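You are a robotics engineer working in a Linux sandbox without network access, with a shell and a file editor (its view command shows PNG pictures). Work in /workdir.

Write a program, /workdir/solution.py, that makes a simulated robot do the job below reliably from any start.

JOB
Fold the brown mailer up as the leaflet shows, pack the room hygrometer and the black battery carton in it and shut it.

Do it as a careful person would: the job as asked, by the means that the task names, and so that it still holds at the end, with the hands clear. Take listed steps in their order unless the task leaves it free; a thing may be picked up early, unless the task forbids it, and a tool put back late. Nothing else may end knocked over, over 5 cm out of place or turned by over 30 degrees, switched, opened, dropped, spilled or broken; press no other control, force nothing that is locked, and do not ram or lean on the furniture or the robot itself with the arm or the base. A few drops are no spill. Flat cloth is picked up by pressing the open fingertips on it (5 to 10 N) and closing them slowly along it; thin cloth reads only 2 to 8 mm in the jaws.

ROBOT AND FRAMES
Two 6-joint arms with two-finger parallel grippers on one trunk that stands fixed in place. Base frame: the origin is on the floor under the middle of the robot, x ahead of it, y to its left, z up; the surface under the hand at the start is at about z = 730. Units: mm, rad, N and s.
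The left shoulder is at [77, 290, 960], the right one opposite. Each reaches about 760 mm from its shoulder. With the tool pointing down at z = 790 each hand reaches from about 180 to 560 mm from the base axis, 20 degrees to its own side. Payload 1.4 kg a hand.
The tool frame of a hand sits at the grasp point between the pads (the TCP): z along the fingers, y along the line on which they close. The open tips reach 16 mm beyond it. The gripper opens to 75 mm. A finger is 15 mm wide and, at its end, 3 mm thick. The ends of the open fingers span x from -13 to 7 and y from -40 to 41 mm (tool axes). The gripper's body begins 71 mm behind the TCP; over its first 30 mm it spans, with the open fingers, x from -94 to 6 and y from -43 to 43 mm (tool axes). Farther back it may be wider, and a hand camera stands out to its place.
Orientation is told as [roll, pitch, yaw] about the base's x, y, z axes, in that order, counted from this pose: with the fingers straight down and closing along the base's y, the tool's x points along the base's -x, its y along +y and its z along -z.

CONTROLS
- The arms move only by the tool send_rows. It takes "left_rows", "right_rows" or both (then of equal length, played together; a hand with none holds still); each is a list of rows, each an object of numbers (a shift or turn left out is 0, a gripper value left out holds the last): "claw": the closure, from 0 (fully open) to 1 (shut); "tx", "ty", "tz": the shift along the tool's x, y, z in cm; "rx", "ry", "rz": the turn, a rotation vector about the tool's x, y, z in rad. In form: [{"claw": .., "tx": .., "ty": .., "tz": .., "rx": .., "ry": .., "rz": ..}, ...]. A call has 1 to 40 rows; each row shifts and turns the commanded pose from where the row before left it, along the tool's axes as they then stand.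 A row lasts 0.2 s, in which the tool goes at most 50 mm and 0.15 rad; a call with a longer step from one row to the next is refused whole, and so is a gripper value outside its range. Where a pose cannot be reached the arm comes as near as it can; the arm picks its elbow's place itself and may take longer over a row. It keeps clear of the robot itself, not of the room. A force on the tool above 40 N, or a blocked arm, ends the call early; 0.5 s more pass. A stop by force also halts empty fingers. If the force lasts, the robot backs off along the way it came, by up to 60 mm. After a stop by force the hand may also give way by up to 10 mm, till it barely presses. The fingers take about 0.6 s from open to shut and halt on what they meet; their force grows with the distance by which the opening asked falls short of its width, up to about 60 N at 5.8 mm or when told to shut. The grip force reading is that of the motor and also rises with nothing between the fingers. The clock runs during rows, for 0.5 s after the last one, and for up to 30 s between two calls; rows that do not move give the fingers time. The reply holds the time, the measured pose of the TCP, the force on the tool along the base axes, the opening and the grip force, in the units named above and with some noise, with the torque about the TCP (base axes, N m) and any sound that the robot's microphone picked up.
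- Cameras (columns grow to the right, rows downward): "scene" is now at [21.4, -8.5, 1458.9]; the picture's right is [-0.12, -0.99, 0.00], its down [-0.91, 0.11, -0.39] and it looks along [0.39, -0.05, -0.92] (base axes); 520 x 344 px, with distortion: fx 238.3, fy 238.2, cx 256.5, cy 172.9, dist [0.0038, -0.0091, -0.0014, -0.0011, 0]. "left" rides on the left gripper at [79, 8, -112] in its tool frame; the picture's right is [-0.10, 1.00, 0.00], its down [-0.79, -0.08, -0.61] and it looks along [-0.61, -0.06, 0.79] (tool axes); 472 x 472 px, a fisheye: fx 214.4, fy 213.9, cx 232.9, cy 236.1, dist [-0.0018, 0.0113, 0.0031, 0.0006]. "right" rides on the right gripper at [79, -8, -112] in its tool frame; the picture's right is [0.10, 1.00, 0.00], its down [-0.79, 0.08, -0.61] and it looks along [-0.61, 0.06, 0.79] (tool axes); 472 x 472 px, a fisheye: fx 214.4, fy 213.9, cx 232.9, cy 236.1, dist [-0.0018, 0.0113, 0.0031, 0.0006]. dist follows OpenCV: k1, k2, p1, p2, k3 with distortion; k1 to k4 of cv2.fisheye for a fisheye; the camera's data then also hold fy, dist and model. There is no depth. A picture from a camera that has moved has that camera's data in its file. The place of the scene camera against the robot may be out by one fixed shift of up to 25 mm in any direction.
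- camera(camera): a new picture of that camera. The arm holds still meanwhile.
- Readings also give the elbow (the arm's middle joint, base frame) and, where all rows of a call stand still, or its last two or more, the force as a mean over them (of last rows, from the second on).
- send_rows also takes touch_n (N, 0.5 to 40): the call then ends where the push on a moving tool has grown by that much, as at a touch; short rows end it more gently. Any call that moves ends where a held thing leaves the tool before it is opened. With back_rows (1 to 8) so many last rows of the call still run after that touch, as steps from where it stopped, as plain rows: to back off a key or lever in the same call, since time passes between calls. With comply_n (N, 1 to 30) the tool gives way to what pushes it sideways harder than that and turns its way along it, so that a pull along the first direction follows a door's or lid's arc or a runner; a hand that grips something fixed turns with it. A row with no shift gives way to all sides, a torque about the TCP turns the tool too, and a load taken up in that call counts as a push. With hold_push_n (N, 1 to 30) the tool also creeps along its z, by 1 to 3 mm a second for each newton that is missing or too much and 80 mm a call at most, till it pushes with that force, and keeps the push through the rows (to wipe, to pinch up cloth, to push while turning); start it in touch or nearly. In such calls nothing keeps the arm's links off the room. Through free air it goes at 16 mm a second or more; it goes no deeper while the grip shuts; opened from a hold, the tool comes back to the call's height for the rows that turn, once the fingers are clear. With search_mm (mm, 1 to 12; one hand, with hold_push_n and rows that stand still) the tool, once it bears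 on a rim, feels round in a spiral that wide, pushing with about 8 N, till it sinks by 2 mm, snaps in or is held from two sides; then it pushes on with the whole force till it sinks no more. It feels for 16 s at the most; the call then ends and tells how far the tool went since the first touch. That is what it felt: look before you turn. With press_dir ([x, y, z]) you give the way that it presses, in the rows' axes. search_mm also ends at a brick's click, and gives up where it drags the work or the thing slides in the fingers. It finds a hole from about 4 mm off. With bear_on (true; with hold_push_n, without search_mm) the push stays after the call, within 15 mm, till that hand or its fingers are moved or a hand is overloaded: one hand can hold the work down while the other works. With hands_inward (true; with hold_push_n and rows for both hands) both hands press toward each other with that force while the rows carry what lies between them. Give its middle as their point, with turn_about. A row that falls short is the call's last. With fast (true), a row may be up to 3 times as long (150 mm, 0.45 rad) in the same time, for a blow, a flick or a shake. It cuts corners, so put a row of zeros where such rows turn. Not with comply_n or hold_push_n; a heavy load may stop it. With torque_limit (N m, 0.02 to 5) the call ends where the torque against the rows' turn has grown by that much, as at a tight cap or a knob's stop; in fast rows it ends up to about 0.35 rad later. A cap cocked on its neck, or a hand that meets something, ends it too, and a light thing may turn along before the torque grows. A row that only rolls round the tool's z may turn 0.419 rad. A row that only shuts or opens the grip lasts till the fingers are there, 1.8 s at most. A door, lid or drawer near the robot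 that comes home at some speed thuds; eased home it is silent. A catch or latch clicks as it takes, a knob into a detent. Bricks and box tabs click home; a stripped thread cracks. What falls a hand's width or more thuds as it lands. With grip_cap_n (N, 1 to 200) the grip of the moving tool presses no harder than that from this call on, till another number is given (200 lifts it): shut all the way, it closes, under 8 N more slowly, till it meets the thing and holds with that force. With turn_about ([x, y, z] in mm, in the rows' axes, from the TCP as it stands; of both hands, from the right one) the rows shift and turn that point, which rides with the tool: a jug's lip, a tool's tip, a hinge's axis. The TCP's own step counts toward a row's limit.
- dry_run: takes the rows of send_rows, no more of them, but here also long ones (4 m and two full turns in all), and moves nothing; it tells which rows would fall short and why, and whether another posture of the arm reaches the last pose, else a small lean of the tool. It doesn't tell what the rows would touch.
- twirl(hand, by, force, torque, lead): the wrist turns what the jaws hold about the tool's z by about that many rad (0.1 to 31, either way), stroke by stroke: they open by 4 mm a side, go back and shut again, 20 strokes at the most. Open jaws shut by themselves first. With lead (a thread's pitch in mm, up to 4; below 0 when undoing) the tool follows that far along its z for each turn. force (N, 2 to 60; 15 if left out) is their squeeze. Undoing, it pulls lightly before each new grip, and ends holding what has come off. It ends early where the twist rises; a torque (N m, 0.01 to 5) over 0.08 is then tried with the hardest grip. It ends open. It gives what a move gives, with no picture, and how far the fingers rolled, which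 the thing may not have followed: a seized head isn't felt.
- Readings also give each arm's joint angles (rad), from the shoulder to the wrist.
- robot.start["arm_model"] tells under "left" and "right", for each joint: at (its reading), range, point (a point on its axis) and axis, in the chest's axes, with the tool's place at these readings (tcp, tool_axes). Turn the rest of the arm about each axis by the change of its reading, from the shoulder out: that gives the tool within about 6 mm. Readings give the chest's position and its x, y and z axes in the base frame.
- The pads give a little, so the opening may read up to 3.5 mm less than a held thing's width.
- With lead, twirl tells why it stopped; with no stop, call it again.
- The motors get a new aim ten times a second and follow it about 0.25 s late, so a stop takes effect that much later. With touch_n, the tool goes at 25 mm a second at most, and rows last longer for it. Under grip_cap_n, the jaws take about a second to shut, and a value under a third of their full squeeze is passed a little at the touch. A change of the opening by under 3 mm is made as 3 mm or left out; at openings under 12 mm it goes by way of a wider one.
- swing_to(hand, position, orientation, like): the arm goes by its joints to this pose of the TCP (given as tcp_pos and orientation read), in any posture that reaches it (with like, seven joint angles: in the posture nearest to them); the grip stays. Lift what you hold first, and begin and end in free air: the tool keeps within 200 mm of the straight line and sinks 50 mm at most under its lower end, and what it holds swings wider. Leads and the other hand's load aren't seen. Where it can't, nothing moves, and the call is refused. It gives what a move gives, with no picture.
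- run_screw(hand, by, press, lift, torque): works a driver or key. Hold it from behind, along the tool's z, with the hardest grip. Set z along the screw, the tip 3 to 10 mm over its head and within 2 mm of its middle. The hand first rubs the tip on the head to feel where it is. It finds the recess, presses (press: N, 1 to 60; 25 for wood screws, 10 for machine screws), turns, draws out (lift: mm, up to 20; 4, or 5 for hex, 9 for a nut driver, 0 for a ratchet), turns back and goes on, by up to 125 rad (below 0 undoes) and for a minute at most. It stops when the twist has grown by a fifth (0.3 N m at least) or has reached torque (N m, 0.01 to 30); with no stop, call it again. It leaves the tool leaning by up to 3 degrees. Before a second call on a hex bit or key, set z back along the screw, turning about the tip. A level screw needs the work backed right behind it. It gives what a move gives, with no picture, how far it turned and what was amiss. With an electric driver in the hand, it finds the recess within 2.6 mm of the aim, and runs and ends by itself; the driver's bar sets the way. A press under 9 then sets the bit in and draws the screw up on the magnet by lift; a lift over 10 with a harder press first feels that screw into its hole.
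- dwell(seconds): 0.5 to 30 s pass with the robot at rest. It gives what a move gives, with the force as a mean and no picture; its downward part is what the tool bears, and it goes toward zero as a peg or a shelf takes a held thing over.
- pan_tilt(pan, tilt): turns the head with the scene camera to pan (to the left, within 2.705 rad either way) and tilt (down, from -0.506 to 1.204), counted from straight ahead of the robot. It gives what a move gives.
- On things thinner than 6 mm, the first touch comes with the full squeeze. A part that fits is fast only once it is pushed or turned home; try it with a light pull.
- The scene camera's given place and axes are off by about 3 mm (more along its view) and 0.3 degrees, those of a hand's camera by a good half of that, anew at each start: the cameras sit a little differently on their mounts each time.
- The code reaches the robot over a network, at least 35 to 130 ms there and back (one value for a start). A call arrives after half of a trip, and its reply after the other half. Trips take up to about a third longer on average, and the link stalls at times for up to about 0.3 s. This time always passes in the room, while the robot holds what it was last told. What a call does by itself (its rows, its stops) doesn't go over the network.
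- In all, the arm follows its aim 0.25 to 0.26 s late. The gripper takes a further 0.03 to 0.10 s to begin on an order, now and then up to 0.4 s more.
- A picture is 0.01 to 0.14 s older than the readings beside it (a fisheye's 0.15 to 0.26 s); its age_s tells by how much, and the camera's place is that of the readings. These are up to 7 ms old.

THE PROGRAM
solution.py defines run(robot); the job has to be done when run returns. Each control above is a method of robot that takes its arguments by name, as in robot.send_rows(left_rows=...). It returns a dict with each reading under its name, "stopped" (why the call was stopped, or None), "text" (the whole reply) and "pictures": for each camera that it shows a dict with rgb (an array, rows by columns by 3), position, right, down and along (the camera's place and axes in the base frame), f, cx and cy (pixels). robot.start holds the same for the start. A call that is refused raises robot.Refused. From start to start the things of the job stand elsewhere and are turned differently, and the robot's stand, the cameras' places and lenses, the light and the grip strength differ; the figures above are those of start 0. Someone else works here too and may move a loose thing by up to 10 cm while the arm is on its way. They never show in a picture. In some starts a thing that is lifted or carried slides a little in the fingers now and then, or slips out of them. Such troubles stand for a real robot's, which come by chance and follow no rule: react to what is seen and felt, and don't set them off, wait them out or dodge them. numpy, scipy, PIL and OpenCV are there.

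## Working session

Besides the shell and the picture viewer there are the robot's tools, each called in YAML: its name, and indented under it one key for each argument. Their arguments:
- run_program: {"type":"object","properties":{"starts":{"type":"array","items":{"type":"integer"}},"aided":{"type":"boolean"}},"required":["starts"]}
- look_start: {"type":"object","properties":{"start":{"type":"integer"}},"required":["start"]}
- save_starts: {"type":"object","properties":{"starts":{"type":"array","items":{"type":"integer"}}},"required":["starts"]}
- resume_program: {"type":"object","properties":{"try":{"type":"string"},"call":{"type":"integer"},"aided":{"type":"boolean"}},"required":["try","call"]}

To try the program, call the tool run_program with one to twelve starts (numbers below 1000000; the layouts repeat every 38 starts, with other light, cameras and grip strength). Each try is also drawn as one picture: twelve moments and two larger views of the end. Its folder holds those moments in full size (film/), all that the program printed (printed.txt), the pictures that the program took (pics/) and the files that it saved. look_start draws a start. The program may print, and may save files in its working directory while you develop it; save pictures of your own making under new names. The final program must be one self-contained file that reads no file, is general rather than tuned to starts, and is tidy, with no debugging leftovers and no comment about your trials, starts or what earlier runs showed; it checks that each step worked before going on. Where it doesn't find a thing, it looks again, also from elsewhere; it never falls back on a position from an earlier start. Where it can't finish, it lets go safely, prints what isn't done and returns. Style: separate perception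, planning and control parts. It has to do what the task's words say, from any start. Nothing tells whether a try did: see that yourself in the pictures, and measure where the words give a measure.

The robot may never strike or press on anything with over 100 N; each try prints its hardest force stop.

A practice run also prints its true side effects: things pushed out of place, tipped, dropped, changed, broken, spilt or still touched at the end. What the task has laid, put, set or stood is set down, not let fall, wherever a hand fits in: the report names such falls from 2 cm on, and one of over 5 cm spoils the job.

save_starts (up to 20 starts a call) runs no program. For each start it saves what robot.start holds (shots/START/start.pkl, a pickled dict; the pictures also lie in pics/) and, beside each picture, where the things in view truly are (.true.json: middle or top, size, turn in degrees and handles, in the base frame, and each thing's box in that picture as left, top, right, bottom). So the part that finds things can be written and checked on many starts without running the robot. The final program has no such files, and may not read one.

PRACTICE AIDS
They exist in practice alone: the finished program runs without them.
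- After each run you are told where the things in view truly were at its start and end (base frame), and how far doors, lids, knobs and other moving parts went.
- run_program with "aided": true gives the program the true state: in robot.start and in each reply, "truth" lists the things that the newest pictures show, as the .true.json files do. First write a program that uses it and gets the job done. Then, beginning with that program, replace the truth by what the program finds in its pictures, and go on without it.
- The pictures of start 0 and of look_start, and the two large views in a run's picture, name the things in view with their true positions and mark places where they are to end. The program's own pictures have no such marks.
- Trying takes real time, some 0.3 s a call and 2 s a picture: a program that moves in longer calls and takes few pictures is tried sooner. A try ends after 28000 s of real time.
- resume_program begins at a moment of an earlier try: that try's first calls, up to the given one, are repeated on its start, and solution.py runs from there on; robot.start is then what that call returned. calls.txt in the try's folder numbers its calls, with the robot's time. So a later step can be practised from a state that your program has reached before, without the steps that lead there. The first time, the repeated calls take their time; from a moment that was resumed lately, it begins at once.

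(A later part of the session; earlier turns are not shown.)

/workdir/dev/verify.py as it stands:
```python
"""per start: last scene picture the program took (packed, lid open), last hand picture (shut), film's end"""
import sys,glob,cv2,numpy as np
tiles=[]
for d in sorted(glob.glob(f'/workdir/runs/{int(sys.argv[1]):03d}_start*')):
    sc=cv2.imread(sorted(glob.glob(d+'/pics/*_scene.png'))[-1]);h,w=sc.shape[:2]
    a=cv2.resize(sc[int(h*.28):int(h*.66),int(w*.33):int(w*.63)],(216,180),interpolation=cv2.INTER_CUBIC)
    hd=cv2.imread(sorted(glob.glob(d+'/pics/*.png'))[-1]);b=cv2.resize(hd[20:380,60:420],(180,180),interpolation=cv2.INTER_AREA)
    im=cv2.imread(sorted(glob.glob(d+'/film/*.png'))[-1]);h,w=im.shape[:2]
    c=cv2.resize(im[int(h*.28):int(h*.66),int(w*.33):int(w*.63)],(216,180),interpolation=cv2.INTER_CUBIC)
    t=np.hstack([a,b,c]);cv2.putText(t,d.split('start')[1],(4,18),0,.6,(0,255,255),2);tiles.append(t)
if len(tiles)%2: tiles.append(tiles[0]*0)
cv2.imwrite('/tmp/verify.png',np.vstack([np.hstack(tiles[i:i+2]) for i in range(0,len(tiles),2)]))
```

```bash
cd /workdir; python3 dev/verify.py 123; cat runs/123_*/printed.txt | sort | uniq -c; grep -h -i 'stop\|force' runs/123_start2015/calls.txt runs/123_start2030/calls.txt runs/123_start2045/calls.txt runs/122_start1047/calls.txt | head
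```

```text
     12 The mailer is folded, packed and shut.
```

View /tmp/verify.png

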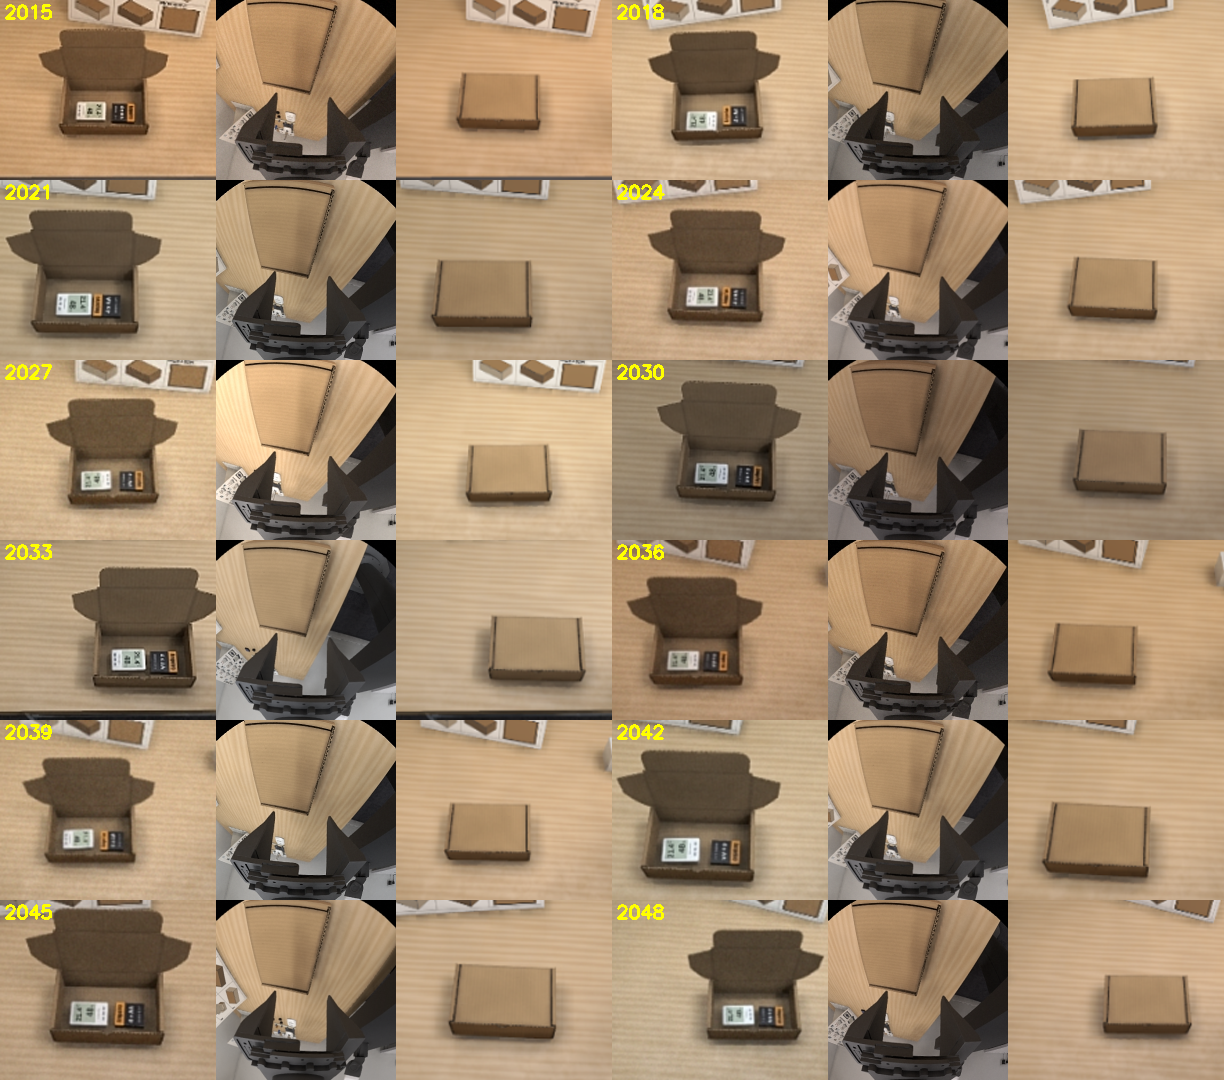

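run_program:
  starts: [3004,3007,3010,3013,3016,3019,3022,3025,3028,3031,3034,3037]

```text
start 3004: the program ran to its end; ended at 712 s after 365 calls; force stops 0; side effects: none; picture: runs/124_start3004/film.png
truly, at the start (base frame, mm): brown mailer middle [386.0, -88.0, 731.0], turned -110.0 degrees; room hygrometer middle [356.0, 325.0, 740.0], turned 175.0 degrees; brown mailer inside top [390.0, -89.0, 733.0], turned -110.0 degrees; black battery carton middle [393.0, -377.0, 738.0], turned -125.0 degrees; shield roof middle [445.0, 448.0, 738.0], turned -90.0 degrees; spacer middle [434.0, 550.0, 743.0], turned -90.0 degrees; thumb nut middle [518.0, 480.0, 737.0], turned -90.0 degrees; blue plug middle [424.0, -500.0, 736.0], turned 0.0 degrees; thumb nut middle [518.0, 420.0, 737.0], turned -90.0 degrees; right peg strip middle [500.0, 550.0, 736.0], turned -90.0 degrees; spacer middle [522.0, 550.0, 743.0], turned -90.0 degrees; red plug middle [463.0, -528.0, 736.0], turned 0.0 degrees; shield base middle [465.0, 660.0, 787.0], turned -90.0 degrees; spacer middle [566.0, 550.0, 743.0], turned -90.0 degrees; solar cell middle [578.0, 450.0, 735.0], turned -90.0 degrees; yellow plug middle [502.0, -500.0, 736.0], turned 0.0 degrees
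truly, at the end (base frame, mm): brown mailer middle [414.0, -39.0, 731.0], turned -90.0 degrees; black battery carton middle [401.0, -92.0, 741.0], turned -1.0 degrees; blue plug middle [424.0, -500.0, 736.0], turned 0.0 degrees; spacer middle [434.0, 550.0, 743.0], turned -90.0 degrees; shield roof middle [445.0, 448.0, 738.0], turned -90.0 degrees; red plug middle [463.0, -528.0, 736.0], turned 0.0 degrees; spacer middle [478.0, 550.0, 743.0], turned -90.0 degrees; yellow plug middle [502.0, -500.0, 736.0], turned 0.0 degrees; right peg strip middle [500.0, 550.0, 736.0], turned -90.0 degrees; thumb nut middle [518.0, 480.0, 737.0], turned -90.0 degrees; spacer middle [522.0, 550.0, 743.0], turned -90.0 degrees; thumb nut middle [518.0, 420.0, 737.0], turned -90.0 degrees; shield base middle [465.0, 660.0, 787.0], turned -90.0 degrees; green plug middle [541.0, -530.0, 735.0], turned 0.0 degrees; spacer middle [566.0, 550.0, 743.0], turned -90.0 degrees; solar cell middle [578.0, 450.0, 735.0], turned -90.0 degrees
truly, parts that move: brown mailer right inner wall turns from 90 (shut) to 0 (open) degrees: 0 at the start, 0 to 99.8 on the way, 97 at the end; brown mailer right wall top turns from 90 (shut) to 0 (open) degrees: 0 at the start, 0 to 99.1 on the way, 82.3 at the end; brown mailer left front ear turns from 90 (shut) to 0 (open) degrees: -0 at the start, -24.8 to 171.5 on the way, 89.6 at the end; brown mailer right back ear turns from 90 (shut) to 0 (open) degrees: 0 at the start, 0 to 166 on the way, 89.6 at the end; brown mailer left wall top turns from 90 (shut) to 0 (open) degrees: 0 at the start, 0 to 99.6 on the way, 81 at the end; brown mailer left inner wall turns from 90 (shut) to 0 (open) degrees: 0 at the start, 0 to 99.9 on the way, 98.3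 at the end; brown mailer left outer wall turns from 90 (shut) to 0 (open) degrees: 0 at the start, -0.2 to 90.4 on the way, 89.6 at the end; brown mailer right outer wall turns from 90 (shut) to 0 (open) degrees: 0 at the start, 0 to 90.4 on the way, 89.6 at the end
The mailer is folded, packed and shut.

start 3007: the program ran to its end; ended at 835 s after 434 calls; force stops 1, the hardest at 40 N; side effects: none; picture: runs/124_start3007/film.png
truly, at the start (base frame, mm): brown mailer middle [383.0, 107.0, 731.0], turned -93.0 degrees; room hygrometer middle [391.0, 439.0, 740.0], turned -163.0 degrees; brown mailer inside top [387.0, 106.0, 733.0], turned -93.0 degrees; black battery carton middle [382.0, -193.0, 738.0], turned -78.0 degrees; brown mailer right wall top middle [374.0, -68.0, 731.0], turned to 0.0 degrees (shut 90.0, open 0.0); brown mailer left wall top middle [392.0, 281.0, 731.0], turned to 0.0 degrees (shut 90.0, open 0.0); brown mailer left inner wall middle [394.0, 315.0, 731.0], turned to 0.0 degrees (shut 90.0, open 0.0); brown mailer right inner wall middle [372.0, -102.0, 731.0], turned to 0.0 degrees (shut 90.0, open 0.0); brown mailer right outer wall middle [375.0, -33.0, 731.0], turned to 0.0 degrees (shut 90.0, open 0.0); brown mailer left outer wall middle [391.0, 246.0, 731.0], turned to 0.0 degrees (shut 90.0, open 0.0); brown mailer right front ear middle [279.0, -23.0, 731.0], turned to -0.0 degrees (shut 90.0, open 0.0); brown mailer left front ear middle [294.0, 246.0, 731.0], turned to -0.0 degrees (shut 90.0, open 0.0); brown mailer left back ear middle [487.0, 236.0, 731.0], turned to 0.0 degrees (shut 90.0, open 0.0); brown mailer right back ear middle [472.0, -33.0, 731.0], turned to 0.0 degrees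 (shut 90.0, open 0.0); brown mailer front wall middle [285.0, 112.0, 731.0], turned to 0.0 degrees (shut 90.0, open 0.0); brown mailer back wall middle [481.0, 101.0, 731.0], turned to -0.0 degrees (shut 90.0, open 0.0)
truly, at the end (base frame, mm): brown mailer middle [382.0, 65.0, 731.0], turned -91.0 degrees; shield roof middle [495.0, 598.0, 738.0], turned -90.0 degrees; blue plug middle [474.0, -350.0, 736.0], turned 0.0 degrees; red plug middle [513.0, -378.0, 736.0], turned 0.0 degrees; brown mailer left wall top middle [385.0, 170.0, 795.0], turned to 81.0 degrees (shut 90.0, open 0.0); brown mailer left front ear middle [348.0, 170.0, 762.0], turned to 89.6 degrees (shut 90.0, open 0.0); spacer middle [484.0, 700.0, 743.0], turned -90.0 degrees; brown mailer left outer wall middle [385.0, 173.0, 763.0], turned to 89.6 degrees (shut 90.0, open 0.0); thumb nut middle [568.0, 570.0, 737.0], turned -90.0 degrees; brown mailer left inner wall middle [385.0, 166.0, 765.0], turned to 98.3 degrees (shut 90.0, open 0.0); brown mailer left lid wing middle [384.0, 161.0, 769.0], turned to 90.3 degrees (shut 90.0, open 0.0); yellow plug middle [552.0, -350.0, 736.0], turned 0.0 degrees; thumb nut middle [568.0, 630.0, 737.0], turned -90.0 degrees; spacer middle [528.0, 700.0, 743.0], turned -90.0 degrees; green plug middle [591.0, -380.0, 735.0], turned 0.0 degrees; right peg strip middle [550.0, 700.0, 736.0], turned -90.0 degrees
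truly, parts that move: brown mailer right wall top turns from 90 (shut) to 0 (open) degrees: 0 at the start, -0.1 to 99.5 on the way, 80.4 at the end; brown mailer left wall top turns from 90 (shut) to 0 (open) degrees: 0 at the start, 0 to 99 on the way, 81 at the end; brown mailer left inner wall turns from 90 (shut) to 0 (open) degrees: 0 at the start, 0 to 111.1 on the way, 98.3 at the end; brown mailer right inner wall turns from 90 (shut) to 0 (open) degrees: 0 at the start, 0 to 106.8 on the way, 98.8 at the end; brown mailer right outer wall turns from 90 (shut) to 0 (open) degrees: 0 at the start, 0 to 90.4 on the way, 89.6 at the end; brown mailer left outer wall turns from 90 (shut) to 0 (open) degrees: 0 at the start, 0 to 90.4 on the way, 89.6 at the end; brown mailer right front ear turns from 90 (shut) to 0 (open) degrees: -0 at the start, -8 to 172 on the way, 89.6 at the end; brown mailer left front ear turns from 90 (shut) to 0 (open) degrees: -0 at the start, -23.2 to 171.2 on the way, 89.6 at the end
Trouble in rolling one side wall: the right hand cannot reach far enough
Trouble in rolling one side wall: the right hand cannot reach far enough
The mailer is folded, packed and shut.

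start 3010: the program ran to its end; ended at 727 s after 370 calls; force stops 0; side effects: none; picture: runs/124_start3010/film.png
truly, at the start (base frame, mm): brown mailer middle [367.0, 66.0, 731.0], turned -108.0 degrees; room hygrometer middle [346.0, 400.0, 740.0], turned 159.0 degrees; brown mailer inside top [370.0, 65.0, 733.0], turned -108.0 degrees; black battery carton middle [346.0, -344.0, 738.0], turned -109.0 degrees; brown mailer right wall top middle [313.0, -100.0, 731.0], turned to 0.0 degrees (shut 90.0, open 0.0); brown mailer right inner wall middle [302.0, -133.0, 731.0], turned to 0.0 degrees (shut 90.0, open 0.0); brown mailer right front ear middle [233.0, -32.0, 731.0], turned to -0.0 degrees (shut 90.0, open 0.0); brown mailer right outer wall middle [323.0, -67.0, 731.0], turned to 0.0 degrees (shut 90.0, open 0.0); brown mailer front wall middle [274.0, 96.0, 731.0], turned to 0.0 degrees (shut 90.0, open 0.0); brown mailer left front ear middle [316.0, 224.0, 731.0], turned to -0.0 degrees (shut 90.0, open 0.0); brown mailer right back ear middle [417.0, -92.0, 731.0], turned to 0.0 degrees (shut 90.0, open 0.0); brown mailer left outer wall middle [410.0, 199.0, 731.0], turned to 0.0 degrees (shut 90.0, open 0.0); brown mailer left wall top middle [420.0, 233.0, 731.0], turned to 0.0 degrees (shut 90.0, open 0.0); brown mailer left inner wall middle [431.0, 265.0, 731.0], turned to 0.0 degrees (shut 90.0, open 0.0); brown mailer back wall middle [460.0, 36.0, 731.0], turned to -0.0 degrees (shut 90.0, open 0.0); brown mailer left back ear middle [500.0, 165.0, 731.0], turned to 0.0 degrees (shut 90.0, open 0.0)
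truly, at the end (base frame, mm): brown mailer middle [389.0, 77.0, 731.0], turned -98.0 degrees; black battery carton middle [373.0, 29.0, 741.0], turned -9.0 degrees; blue plug middle [424.0, -450.0, 736.0], turned 0.0 degrees; shield roof middle [445.0, 498.0, 738.0], turned -90.0 degrees; spacer middle [434.0, 600.0, 743.0], turned -90.0 degrees; red plug middle [463.0, -478.0, 736.0], turned 0.0 degrees; spacer middle [478.0, 600.0, 743.0], turned -90.0 degrees; yellow plug middle [502.0, -450.0, 736.0], turned 0.0 degrees; thumb nut middle [518.0, 470.0, 737.0], turned -90.0 degrees; thumb nut middle [518.0, 530.0, 737.0], turned -90.0 degrees; right peg strip middle [500.0, 600.0, 736.0], turned -90.0 degrees; spacer middle [522.0, 600.0, 743.0], turned -90.0 degrees; green plug middle [541.0, -480.0, 735.0], turned 0.0 degrees; brown mailer left wall top middle [405.0, 181.0, 795.0], turned to 80.9 degrees (shut 90.0, open 0.0); brown mailer left front ear middle [368.0, 187.0, 762.0], turned to 89.6 degrees (shut 90.0, open 0.0); shield base middle [465.0, 710.0, 787.0], turned -90.0 degrees
truly, parts that move: brown mailer right wall top turns from 90 (shut) to 0 (open) degrees: 0 at the start, 0 to 98.8 on the way, 79.9 at the end; brown mailer right inner wall turns from 90 (shut) to 0 (open) degrees: 0 at the start, 0 to 110 on the way, 99.3 at the end; brown mailer right front ear turns from 90 (shut) to 0 (open) degrees: -0 at the start, -12.9 to 171.9 on the way, 89.6 at the end; brown mailer right outer wall turns from 90 (shut) to 0 (open) degrees: 0 at the start, 0 to 90.4 on the way, 89.6 at the end; brown mailer front wall turns from 90 (shut) to 0 (open) degrees: 0 at the start, 0 to 147.9 on the way, 89.2 at the end; brown mailer left front ear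 turns from 90 (shut) to 0 (open) degrees: -0 at the start, -26.5 to 170.5 on the way, 89.6 at the end; brown mailer right back ear turns from 90 (shut) to 0 (open) degrees: 0 at the start, 0 to 168.8 on the way, 89.6 at the end; brown mailer left outer wall turns from 90 (shut) to 0 (open) degrees: 0 at the start, -0.4 to 90.4 on the way, 89.6 at the end
The mailer is folded, packed and shut.

start 3013: the program ran to its end; ended at 714 s after 377 calls; force stops 0; side effects: none; picture: runs/124_start3013/film.png
truly, at the start (base frame, mm): brown mailer middle [341.0, 68.0, 731.0], turned -78.0 degrees; room hygrometer middle [403.0, 375.0, 740.0], turned 16.0 degrees; brown mailer inside top [345.0, 69.0, 733.0], turned -78.0 degrees; black battery carton middle [416.0, -227.0, 738.0], turned -27.0 degrees; brown mailer right outer wall middle [370.0, -69.0, 731.0], turned to 0.0 degrees (shut 90.0, open 0.0); brown mailer right front ear middle [274.0, -84.0, 731.0], turned to -0.0 degrees (shut 90.0, open 0.0); brown mailer right wall top middle [377.0, -103.0, 731.0], turned to 0.0 degrees (shut 90.0, open 0.0); brown mailer right inner wall middle [384.0, -136.0, 731.0], turned to 0.0 degrees (shut 90.0, open 0.0); brown mailer right back ear middle [464.0, -44.0, 731.0], turned to 0.0 degrees (shut 90.0, open 0.0); brown mailer front wall middle [246.0, 48.0, 731.0], turned to 0.0 degrees (shut 90.0, open 0.0); brown mailer left outer wall middle [313.0, 205.0, 731.0], turned to 0.0 degrees (shut 90.0, open 0.0); brown mailer left wall top middle [306.0, 239.0, 731.0], turned to 0.0 degrees (shut 90.0, open 0.0); brown mailer left inner wall middle [299.0, 273.0, 731.0], turned to 0.0 degrees (shut 90.0, open 0.0); brown mailer left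 back ear middle [409.0, 220.0, 731.0], turned to 0.0 degrees (shut 90.0, open 0.0); brown mailer left front ear middle [219.0, 180.0, 731.0], turned to -0.0 degrees (shut 90.0, open 0.0); brown mailer back wall middle [438.0, 88.0, 731.0], turned to -0.0 degrees (shut 90.0, open 0.0)
truly, at the end (base frame, mm): brown mailer middle [393.0, 61.0, 731.0], turned -93.0 degrees; room hygrometer middle [386.0, 101.0, 743.0], turned 0.0 degrees; black battery carton middle [381.0, 19.0, 741.0], turned -3.0 degrees; blue plug middle [474.0, -400.0, 736.0], turned 0.0 degrees; shield roof middle [495.0, 548.0, 738.0], turned -90.0 degrees; red plug middle [513.0, -428.0, 736.0], turned 0.0 degrees; spacer middle [484.0, 650.0, 743.0], turned -90.0 degrees; brown mailer left wall top middle [398.0, 166.0, 795.0], turned to 82.2 degrees (shut 90.0, open 0.0); yellow plug middle [552.0, -400.0, 736.0], turned 0.0 degrees; thumb nut middle [568.0, 520.0, 737.0], turned -90.0 degrees; spacer middle [528.0, 650.0, 743.0], turned -90.0 degrees; brown mailer left front ear middle [361.0, 168.0, 762.0], turned to 89.6 degrees (shut 90.0, open 0.0); thumb nut middle [568.0, 580.0, 737.0], turned -90.0 degrees; brown mailer left outer wall middle [398.0, 170.0, 763.0], turned to 89.6 degrees (shut 90.0, open 0.0); brown mailer left inner wall middle [398.0, 163.0, 764.0], turned to 97.1 degrees (shut 90.0, open 0.0); brown mailer left lid wing middle [397.0, 158.0, 769.0], turned to 90.9 degrees (shut 90.0, open 0.0)
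truly, parts that move: brown mailer right outer wall turns from 90 (shut) to 0 (open) degrees: 0 at the start, 0 to 90.4 on the way, 89.6 at the end; brown mailer right front ear turns from 90 (shut) to 0 (open) degrees: -0 at the start, -21.1 to 170.6 on the way, 89.6 at the end; brown mailer right wall top turns from 90 (shut) to 0 (open) degrees: 0 at the start, 0 to 99.5 on the way, 80.5 at the end; brown mailer right inner wall turns from 90 (shut) to 0 (open) degrees: 0 at the start, 0 to 110.6 on the way, 98.8 at the end; brown mailer right back ear turns from 90 (shut) to 0 (open) degrees: 0 at the start, 0 to 168.5 on the way, 89.6 at the end; brown mailer front wall turns from 90 (shut) to 0 (open) degrees: 0 at the start, 0 to 147.6 on the way, 89.2 at the end; brown mailer left outer wall turns from 90 (shut) to 0 (open) degrees: 0 at the start, -0.2 to 90.4 on the way, 89.6 at the end; brown mailer left wall top turns from 90 (shut) to 0 (open) degrees: 0 at the start, 0 to 99.4 on the way, 82.2 at the end
The mailer is folded, packed and shut.

start 3016: the program ran to its end; ended at 743 s after 388 calls; force stops 0; side effects: none; picture: runs/124_start3016/film.png
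truly, at the start (base frame, mm): brown mailer middle [406.0, 105.0, 731.0], turned -116.0 degrees; room hygrometer middle [423.0, 446.0, 740.0], turned 10.0 degrees; brown mailer inside top [410.0, 103.0, 733.0], turned -116.0 degrees; black battery carton middle [456.0, -260.0, 738.0], turned 38.0 degrees; brown mailer right inner wall middle [315.0, -84.0, 731.0], turned to 0.0 degrees (shut 90.0, open 0.0); brown mailer right wall top middle [330.0, -53.0, 731.0], turned to 0.0 degrees (shut 90.0, open 0.0); brown mailer front wall middle [318.0, 147.0, 731.0], turned to 0.0 degrees (shut 90.0, open 0.0); brown mailer right outer wall middle [345.0, -21.0, 731.0], turned to 0.0 degrees (shut 90.0, open 0.0); brown mailer left front ear middle [378.0, 268.0, 731.0], turned to -0.0 degrees (shut 90.0, open 0.0); brown mailer right back ear middle [435.0, -59.0, 731.0], turned to 0.0 degrees (shut 90.0, open 0.0); brown mailer right front ear middle [260.0, 26.0, 731.0], turned to -0.0 degrees (shut 90.0, open 0.0); brown mailer left outer wall middle [467.0, 231.0, 731.0], turned to 0.0 degrees (shut 90.0, open 0.0); brown mailer left wall top middle [482.0, 262.0, 731.0], turned to 0.0 degrees (shut 90.0, open 0.0); brown mailer left inner wall middle [497.0, 293.0, 731.0], turned to 0.0 degrees (shut 90.0, open 0.0); brown mailer right lid wing middle [530.0, -89.0, 731.0], turned to 0.0 degrees (shut 90.0, open 0.0); brown mailer back wall middle [495.0, 62.0, 731.0], turned to -0.0 degrees (shut 90.0, open 0.0)
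truly, at the end (base frame, mm): brown mailer middle [390.0, 57.0, 731.0], turned -90.0 degrees; room hygrometer middle [382.0, 93.0, 743.0], turned 1.0 degrees; black battery carton middle [380.0, 10.0, 741.0], turned 179.0 degrees; blue plug middle [524.0, -400.0, 736.0], turned 0.0 degrees; shield roof middle [545.0, 548.0, 738.0], turned -90.0 degrees; red plug middle [563.0, -428.0, 736.0], turned 0.0 degrees; brown mailer left wall top middle [390.0, 162.0, 795.0], turned to 81.6 degrees (shut 90.0, open 0.0); brown mailer left front ear middle [353.0, 162.0, 762.0], turned to 89.6 degrees (shut 90.0, open 0.0); spacer middle [534.0, 650.0, 743.0], turned -90.0 degrees; brown mailer left outer wall middle [390.0, 166.0, 763.0], turned to 89.6 degrees (shut 90.0, open 0.0); brown mailer left inner wall middle [390.0, 158.0, 764.0], turned to 97.7 degrees (shut 90.0, open 0.0); brown mailer left lid wing middle [389.0, 154.0, 769.0], turned to 89.1 degrees (shut 90.0, open 0.0); yellow plug middle [602.0, -400.0, 736.0], turned 0.0 degrees; spacer middle [578.0, 650.0, 743.0], turned -90.0 degrees; thumb nut middle [618.0, 520.0, 737.0], turned -90.0 degrees; thumb nut middle [618.0, 580.0, 737.0], turned -90.0 degrees
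truly, parts that move: brown mailer right inner wall turns from 90 (shut) to 0 (open) degrees: 0 at the start, 0 to 108.4 on the way, 98.1 at the end; brown mailer right wall top turns from 90 (shut) to 0 (open) degrees: 0 at the start, 0 to 99.1 on the way, 81.2 at the end; brown mailer front wall turns from 90 (shut) to 0 (open) degrees: 0 at the start, 0 to 147.4 on the way, 89.2 at the end; brown mailer right outer wall turns from 90 (shut) to 0 (open) degrees: 0 at the start, 0 to 90.4 on the way, 89.6 at the end; brown mailer left front ear turns from 90 (shut) to 0 (open) degrees: -0 at the start, -25.1 to 169.2 on the way, 89.6 at the end; brown mailer right back ear turns from 90 (shut) to 0 (open) degrees: 0 at the start, 0 to 172 on the way, 89.6 at the end; brown mailer right front ear turns from 90 (shut) to 0 (open) degrees: -0 at the start, -16.8 to 172 on the way, 89.6 at the end; brown mailer left outer wall turns from 90 (shut) to 0 (open) degrees: 0 at the start, -1.4 to 90.4 on the way, 89.6 at the end
The mailer is folded, packed and shut.

start 3019: the program ran to its end; ended at 764 s after 407 calls; force stops 0; side effects: none; picture: runs/124_start3019/film.png
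truly, at the start (base frame, mm): brown mailer middle [390.0, -73.0, 731.0], turned -78.0 degrees; room hygrometer middle [378.0, 293.0, 740.0], turned -157.0 degrees; brown mailer inside top [394.0, -72.0, 733.0], turned -78.0 degrees; black battery carton middle [416.0, -388.0, 738.0], turned 34.0 degrees; brown mailer right wall top middle [426.0, -244.0, 731.0], turned to 0.0 degrees (shut 90.0, open 0.0); brown mailer right outer wall middle [419.0, -210.0, 731.0], turned to 0.0 degrees (shut 90.0, open 0.0); brown mailer right inner wall middle [433.0, -278.0, 731.0], turned to 0.0 degrees (shut 90.0, open 0.0); brown mailer right front ear middle [323.0, -225.0, 731.0], turned to -0.0 degrees (shut 90.0, open 0.0); brown mailer right back ear middle [513.0, -185.0, 731.0], turned to 0.0 degrees (shut 90.0, open 0.0); brown mailer left front ear middle [268.0, 39.0, 731.0], turned to -0.0 degrees (shut 90.0, open 0.0); brown mailer left wall top middle [355.0, 98.0, 731.0], turned to 0.0 degrees (shut 90.0, open 0.0); brown mailer left outer wall middle [362.0, 64.0, 731.0], turned to 0.0 degrees (shut 90.0, open 0.0); brown mailer front wall middle [295.0, -93.0, 731.0], turned to 0.0 degrees (shut 90.0, open 0.0); brown mailer left inner wall middle [348.0, 132.0, 731.0], turned to 0.0 degrees (shut 90.0, open 0.0); brown mailer back wall middle [486.0, -53.0, 731.0], turned to -0.0 degrees (shut 90.0, open 0.0); brown mailer left back ear middle [458.0, 79.0, 731.0], turned to 0.0 degrees (shut 90.0, open 0.0)
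truly, at the end (base frame, mm): brown mailer middle [414.0, -79.0, 731.0], turned -92.0 degrees; black battery carton middle [401.0, -130.0, 741.0], turned 179.0 degrees; blue plug middle [474.0, -500.0, 736.0], turned 0.0 degrees; spacer middle [484.0, 550.0, 743.0], turned -90.0 degrees; shield roof middle [495.0, 448.0, 738.0], turned -90.0 degrees; red plug middle [513.0, -528.0, 736.0], turned 0.0 degrees; spacer middle [528.0, 550.0, 743.0], turned -90.0 degrees; brown mailer right wall top middle [411.0, -185.0, 795.0], turned to 80.1 degrees (shut 90.0, open 0.0); yellow plug middle [552.0, -500.0, 736.0], turned 0.0 degrees; right peg strip middle [550.0, 550.0, 736.0], turned -90.0 degrees; thumb nut middle [568.0, 480.0, 737.0], turned -90.0 degrees; shield base middle [515.0, 660.0, 787.0], turned -90.0 degrees; brown mailer right outer wall middle [411.0, -188.0, 763.0], turned to 89.6 degrees (shut 90.0, open 0.0); thumb nut middle [568.0, 420.0, 737.0], turned -90.0 degrees; spacer middle [572.0, 550.0, 743.0], turned -90.0 degrees; brown mailer right inner wall middle [411.0, -181.0, 765.0], turned to 99.1 degrees (shut 90.0, open 0.0)
truly, parts that move: brown mailer right wall top turns from 90 (shut) to 0 (open) degrees: 0 at the start, 0 to 98.7 on the way, 80.1 at the end; brown mailer right outer wall turns from 90 (shut) to 0 (open) degrees: 0 at the start, -0.1 to 90.4 on the way, 89.6 at the end; brown mailer right inner wall turns from 90 (shut) to 0 (open) degrees: 0 at the start, 0 to 109.6 on the way, 99.1 at the end; brown mailer right front ear turns from 90 (shut) to 0 (open) degrees: -0 at the start, -22.9 to 172 on the way, 89.6 at the end; brown mailer right back ear turns from 90 (shut) to 0 (open) degrees: 0 at the start, 0 to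 170.5 on the way, 89.6 at the end; brown mailer left front ear turns from 90 (shut) to 0 (open) degrees: -0 at the start, -28.9 to 172 on the way, 89.6 at the end; brown mailer left wall top turns from 90 (shut) to 0 (open) degrees: 0 at the start, 0 to 98.5 on the way, 82.6 at the end; brown mailer left outer wall turns from 90 (shut) to 0 (open) degrees: 0 at the start, 0 to 90.4 on the way, 89.6 at the end
The mailer is folded, packed and shut.

start 3022: the program ran to its end; ended at 730 s after 385 calls; force stops 0; side effects: none; picture: runs/124_start3022/film.png
truly, at the start (base frame, mm): brown mailer middle [414.0, -91.0, 731.0], turned -73.0 degrees; room hygrometer middle [514.0, 261.0, 740.0], turned 60.0 degrees; brown mailer inside top [418.0, -90.0, 733.0], turned -73.0 degrees; black battery carton middle [493.0, -397.0, 738.0], turned -121.0 degrees; brown mailer left inner wall middle [354.0, 109.0, 731.0], turned to 0.0 degrees (shut 90.0, open 0.0); brown mailer left wall top middle [364.0, 76.0, 731.0], turned to 0.0 degrees (shut 90.0, open 0.0); brown mailer left outer wall middle [374.0, 43.0, 731.0], turned to 0.0 degrees (shut 90.0, open 0.0); brown mailer left front ear middle [283.0, 10.0, 731.0], turned to -0.0 degrees (shut 90.0, open 0.0); brown mailer left back ear middle [468.0, 66.0, 731.0], turned to 0.0 degrees (shut 90.0, open 0.0); brown mailer front wall middle [321.0, -119.0, 731.0], turned to 0.0 degrees (shut 90.0, open 0.0); brown mailer back wall middle [508.0, -63.0, 731.0], turned to -0.0 degrees (shut 90.0, open 0.0); blue plug middle [524.0, -500.0, 736.0], turned 0.0 degrees; brown mailer left lid wing middle [567.0, 81.0, 731.0], turned to 0.0 degrees (shut 90.0, open 0.0); red plug middle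 [563.0, -528.0, 736.0], turned 0.0 degrees; brown mailer lid middle [601.0, -35.0, 731.0], turned to 0.0 degrees (shut 90.0, open 0.0); yellow plug middle [602.0, -500.0, 736.0], turned 0.0 degrees
truly, at the end (base frame, mm): brown mailer middle [391.0, -58.0, 731.0], turned -89.0 degrees; room hygrometer middle [379.0, -17.0, 743.0], turned 1.0 degrees; black battery carton middle [384.0, -104.0, 741.0], turned -3.0 degrees; blue plug middle [524.0, -500.0, 736.0], turned 0.0 degrees; spacer middle [534.0, 550.0, 743.0], turned -90.0 degrees; shield roof middle [545.0, 448.0, 738.0], turned -90.0 degrees; red plug middle [563.0, -528.0, 736.0], turned 0.0 degrees; brown mailer right wall top middle [393.0, -163.0, 795.0], turned to 81.6 degrees (shut 90.0, open 0.0); brown mailer right outer wall middle [393.0, -166.0, 763.0], turned to 89.6 degrees (shut 90.0, open 0.0); brown mailer right inner wall middle [393.0, -159.0, 764.0], turned to 97.7 degrees (shut 90.0, open 0.0); brown mailer right lid wing middle [392.0, -153.0, 769.0], turned to 94.3 degrees (shut 90.0, open 0.0); spacer middle [578.0, 550.0, 743.0], turned -90.0 degrees; yellow plug middle [602.0, -500.0, 736.0], turned 0.0 degrees; right peg strip middle [600.0, 550.0, 736.0], turned -90.0 degrees; shield base middle [565.0, 660.0, 787.0], turned -90.0 degrees; thumb nut middle [618.0, 480.0, 737.0], turned -90.0 degrees
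truly, parts that move: brown mailer left inner wall turns from 90 (shut) to 0 (open) degrees: 0 at the start, 0 to 107.6 on the way, 98.9 at the end; brown mailer left wall top turns from 90 (shut) to 0 (open) degrees: 0 at the start, -0.1 to 98.2 on the way, 80.4 at the end; brown mailer left outer wall turns from 90 (shut) to 0 (open) degrees: 0 at the start, -0.9 to 90.4 on the way, 89.6 at the end; brown mailer left front ear turns from 90 (shut) to 0 (open) degrees: -0 at the start, -28 to 169.1 on the way, 89.6 at the end; brown mailer left back ear turns from 90 (shut) to 0 (open) degrees: 0 at the start, 0 to 156.7 on the way, 89.6 at the end; brown mailer front wall turns from 90 (shut) to 0 (open) degrees: 0 at the start, 0 to 148.7 on the way, 89.2 at the end; brown mailer back wall turns from 90 (shut) to 0 (open) degrees: -0 at the start, -0.1 to 91.2 on the way, 91.2 at the end; brown mailer left lid wing turns from 90 (shut) to 0 (open) degrees: 0 at the start, 0 to 172 on the way, 90.6 at the end
The mailer is folded, packed and shut.

start 3025: the program ran to its end; ended at 699 s after 374 calls; force stops 1, the hardest at 40 N; side effects: none; picture: runs/124_start3025/film.png
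truly, at the start (base frame, mm): brown mailer middle [355.0, -6.0, 731.0], turned -119.0 degrees; room hygrometer middle [314.0, 364.0, 740.0], turned 46.0 degrees; brown mailer inside top [358.0, -8.0, 733.0], turned -119.0 degrees; black battery carton middle [340.0, -296.0, 738.0], turned 10.0 degrees; brown mailer right outer wall middle [287.0, -128.0, 731.0], turned to 0.0 degrees (shut 90.0, open 0.0); brown mailer right wall top middle [271.0, -159.0, 731.0], turned to 0.0 degrees (shut 90.0, open 0.0); brown mailer right back ear middle [375.0, -170.0, 731.0], turned to 0.0 degrees (shut 90.0, open 0.0); brown mailer right front ear middle [205.0, -78.0, 731.0], turned to -0.0 degrees (shut 90.0, open 0.0); brown mailer right inner wall middle [254.0, -189.0, 731.0], turned to 0.0 degrees (shut 90.0, open 0.0); brown mailer back wall middle [441.0, -53.0, 731.0], turned to -0.0 degrees (shut 90.0, open 0.0); brown mailer front wall middle [269.0, 41.0, 731.0], turned to 0.0 degrees (shut 90.0, open 0.0); brown mailer right lid wing middle [469.0, -205.0, 731.0], turned to 0.0 degrees (shut 90.0, open 0.0); brown mailer left front ear middle [334.0, 159.0, 731.0], turned to -0.0 degrees (shut 90.0, open 0.0); brown mailer lid middle [525.0, -99.0, 731.0], turned to 0.0 degrees (shut 90.0, open 0.0); brown mailer left outer wall middle [422.0, 117.0, 731.0], turned to 0.0 degrees (shut 90.0, open 0.0); brown mailer left back ear middle [504.0, 66.0, 731.0], turned to 0.0 degrees (shut 90.0, open 0.0)
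truly, at the end (base frame, mm): brown mailer middle [395.0, -1.0, 731.0], turned -93.0 degrees; black battery carton middle [381.0, -48.0, 741.0], turned 177.0 degrees; blue plug middle [424.0, -450.0, 736.0], turned 0.0 degrees; shield roof middle [445.0, 498.0, 738.0], turned -90.0 degrees; red plug middle [463.0, -478.0, 736.0], turned 0.0 degrees; spacer middle [434.0, 600.0, 743.0], turned -90.0 degrees; yellow plug middle [502.0, -450.0, 736.0], turned 0.0 degrees; spacer middle [478.0, 600.0, 743.0], turned -90.0 degrees; thumb nut middle [518.0, 470.0, 737.0], turned -90.0 degrees; thumb nut middle [518.0, 530.0, 737.0], turned -90.0 degrees; right peg strip middle [500.0, 600.0, 736.0], turned -90.0 degrees; green plug middle [541.0, -480.0, 735.0], turned 0.0 degrees; spacer middle [522.0, 600.0, 743.0], turned -90.0 degrees; shield base middle [465.0, 710.0, 787.0], turned -90.0 degrees; solar cell middle [578.0, 500.0, 735.0], turned -90.0 degrees; spacer middle [566.0, 600.0, 743.0], turned -90.0 degrees
truly, parts that move: brown mailer right outer wall turns from 90 (shut) to 0 (open) degrees: 0 at the start, 0 to 90.4 on the way, 89.6 at the end; brown mailer right wall top turns from 90 (shut) to 0 (open) degrees: 0 at the start, 0 to 99.5 on the way, 80.9 at the end; brown mailer right back ear turns from 90 (shut) to 0 (open) degrees: 0 at the start, 0 to 168.3 on the way, 89.6 at the end; brown mailer right front ear turns from 90 (shut) to 0 (open) degrees: -0 at the start, -27.1 to 170.8 on the way, 89.6 at the end; brown mailer right inner wall turns from 90 (shut) to 0 (open) degrees: 0 at the start, 0 to 108.5 on the way, 98.4 at the end; brown mailer back wall turns from 90 (shut) to 0 (open) degrees: -0 at the start, -0.3 to 91.2 on the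 way, 91 at the end; brown mailer front wall turns from 90 (shut) to 0 (open) degrees: 0 at the start, 0 to 148.2 on the way, 89.2 at the end; brown mailer right lid wing turns from 90 (shut) to 0 (open) degrees: 0 at the start, 0 to 172 on the way, 93.5 at the end
The mailer is folded, packed and shut.

start 3028: the program ran to its end; ended at 711 s after 364 calls; force stops 0; side effects: none; picture: runs/124_start3028/film.png
truly, at the start (base frame, mm): brown mailer middle [314.0, 4.0, 731.0], turned -67.0 degrees; room hygrometer middle [316.0, 338.0, 740.0], turned -164.0 degrees; brown mailer inside top [317.0, 6.0, 733.0], turned -67.0 degrees; black battery carton middle [366.0, -301.0, 738.0], turned 16.0 degrees; brown mailer left back ear middle [349.0, 166.0, 731.0], turned to 0.0 degrees (shut 90.0, open 0.0); brown mailer right outer wall middle [369.0, -124.0, 731.0], turned to 0.0 degrees (shut 90.0, open 0.0); brown mailer right front ear middle [278.0, -158.0, 731.0], turned to -0.0 degrees (shut 90.0, open 0.0); brown mailer right wall top middle [383.0, -156.0, 731.0], turned to 0.0 degrees (shut 90.0, open 0.0); brown mailer left lid wing middle [446.0, 192.0, 731.0], turned to 0.0 degrees (shut 90.0, open 0.0); brown mailer left outer wall middle [258.0, 133.0, 731.0], turned to 0.0 degrees (shut 90.0, open 0.0); brown mailer left wall top middle [244.0, 165.0, 731.0], turned to 0.0 degrees (shut 90.0, open 0.0); brown mailer front wall middle [224.0, -35.0, 731.0], turned to 0.0 degrees (shut 90.0, open 0.0); brown mailer right inner wall middle [396.0, -188.0, 731.0], turned to 0.0 degrees (shut 90.0, open 0.0); brown mailer left inner wall middle [231.0, 196.0, 731.0], turned to 0.0 degrees (shut 90.0, open 0.0); brown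 mailer back wall middle [404.0, 43.0, 731.0], turned to -0.0 degrees (shut 90.0, open 0.0); brown mailer right back ear middle [456.0, -81.0, 731.0], turned to 0.0 degrees (shut 90.0, open 0.0)
truly, at the end (base frame, mm): brown mailer middle [392.0, -11.0, 731.0], turned -90.0 degrees; black battery carton middle [381.0, -59.0, 741.0], turned 180.0 degrees; blue plug middle [424.0, -450.0, 736.0], turned 0.0 degrees; shield roof middle [445.0, 498.0, 738.0], turned -90.0 degrees; spacer middle [434.0, 600.0, 743.0], turned -90.0 degrees; red plug middle [463.0, -478.0, 736.0], turned 0.0 degrees; spacer middle [478.0, 600.0, 743.0], turned -90.0 degrees; yellow plug middle [502.0, -450.0, 736.0], turned 0.0 degrees; thumb nut middle [518.0, 470.0, 737.0], turned -90.0 degrees; thumb nut middle [518.0, 530.0, 737.0], turned -90.0 degrees; right peg strip middle [500.0, 600.0, 736.0], turned -90.0 degrees; spacer middle [522.0, 600.0, 743.0], turned -90.0 degrees; green plug middle [541.0, -480.0, 735.0], turned 0.0 degrees; shield base middle [465.0, 710.0, 787.0], turned -90.0 degrees; solar cell middle [578.0, 500.0, 735.0], turned -90.0 degrees; spacer middle [566.0, 600.0, 743.0], turned -90.0 degrees
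truly, parts that move: brown mailer left back ear turns from 90 (shut) to 0 (open) degrees: 0 at the start, 0 to 168.2 on the way, 89.6 at the end; brown mailer right outer wall turns from 90 (shut) to 0 (open) degrees: 0 at the start, -0.7 to 90.4 on the way, 89.6 at the end; brown mailer right front ear turns from 90 (shut) to 0 (open) degrees: -0 at the start, -21.9 to 170.7 on the way, 89.6 at the end; brown mailer right wall top turns from 90 (shut) to 0 (open) degrees: 0 at the start, 0 to 99 on the way, 80.3 at the end; brown mailer left lid wing turns from 90 (shut) to 0 (open) degrees: 0 at the start, 0 to 172 on the way, 90.5 at the end; brown mailer left outer wall turns from 90 (shut) to 0 (open) degrees: 0 at the start, 0 to 90.4 on the way, 89.6 at the end; brown mailer left wall top turns from 90 (shut) to 0 (open) degrees: 0 at the start, 0 to 99.5 on the way, 82 at the end; brown mailer front wall turns from 90 (shut) to 0 (open) degrees: 0 at the start, 0 to 146.3 on the way, 89.2 at the end
The mailer is folded, packed and shut.

start 3031: the program ran to its end; ended at 891 s after 450 calls; force stops 0; side effects: none; picture: runs/124_start3031/film.png
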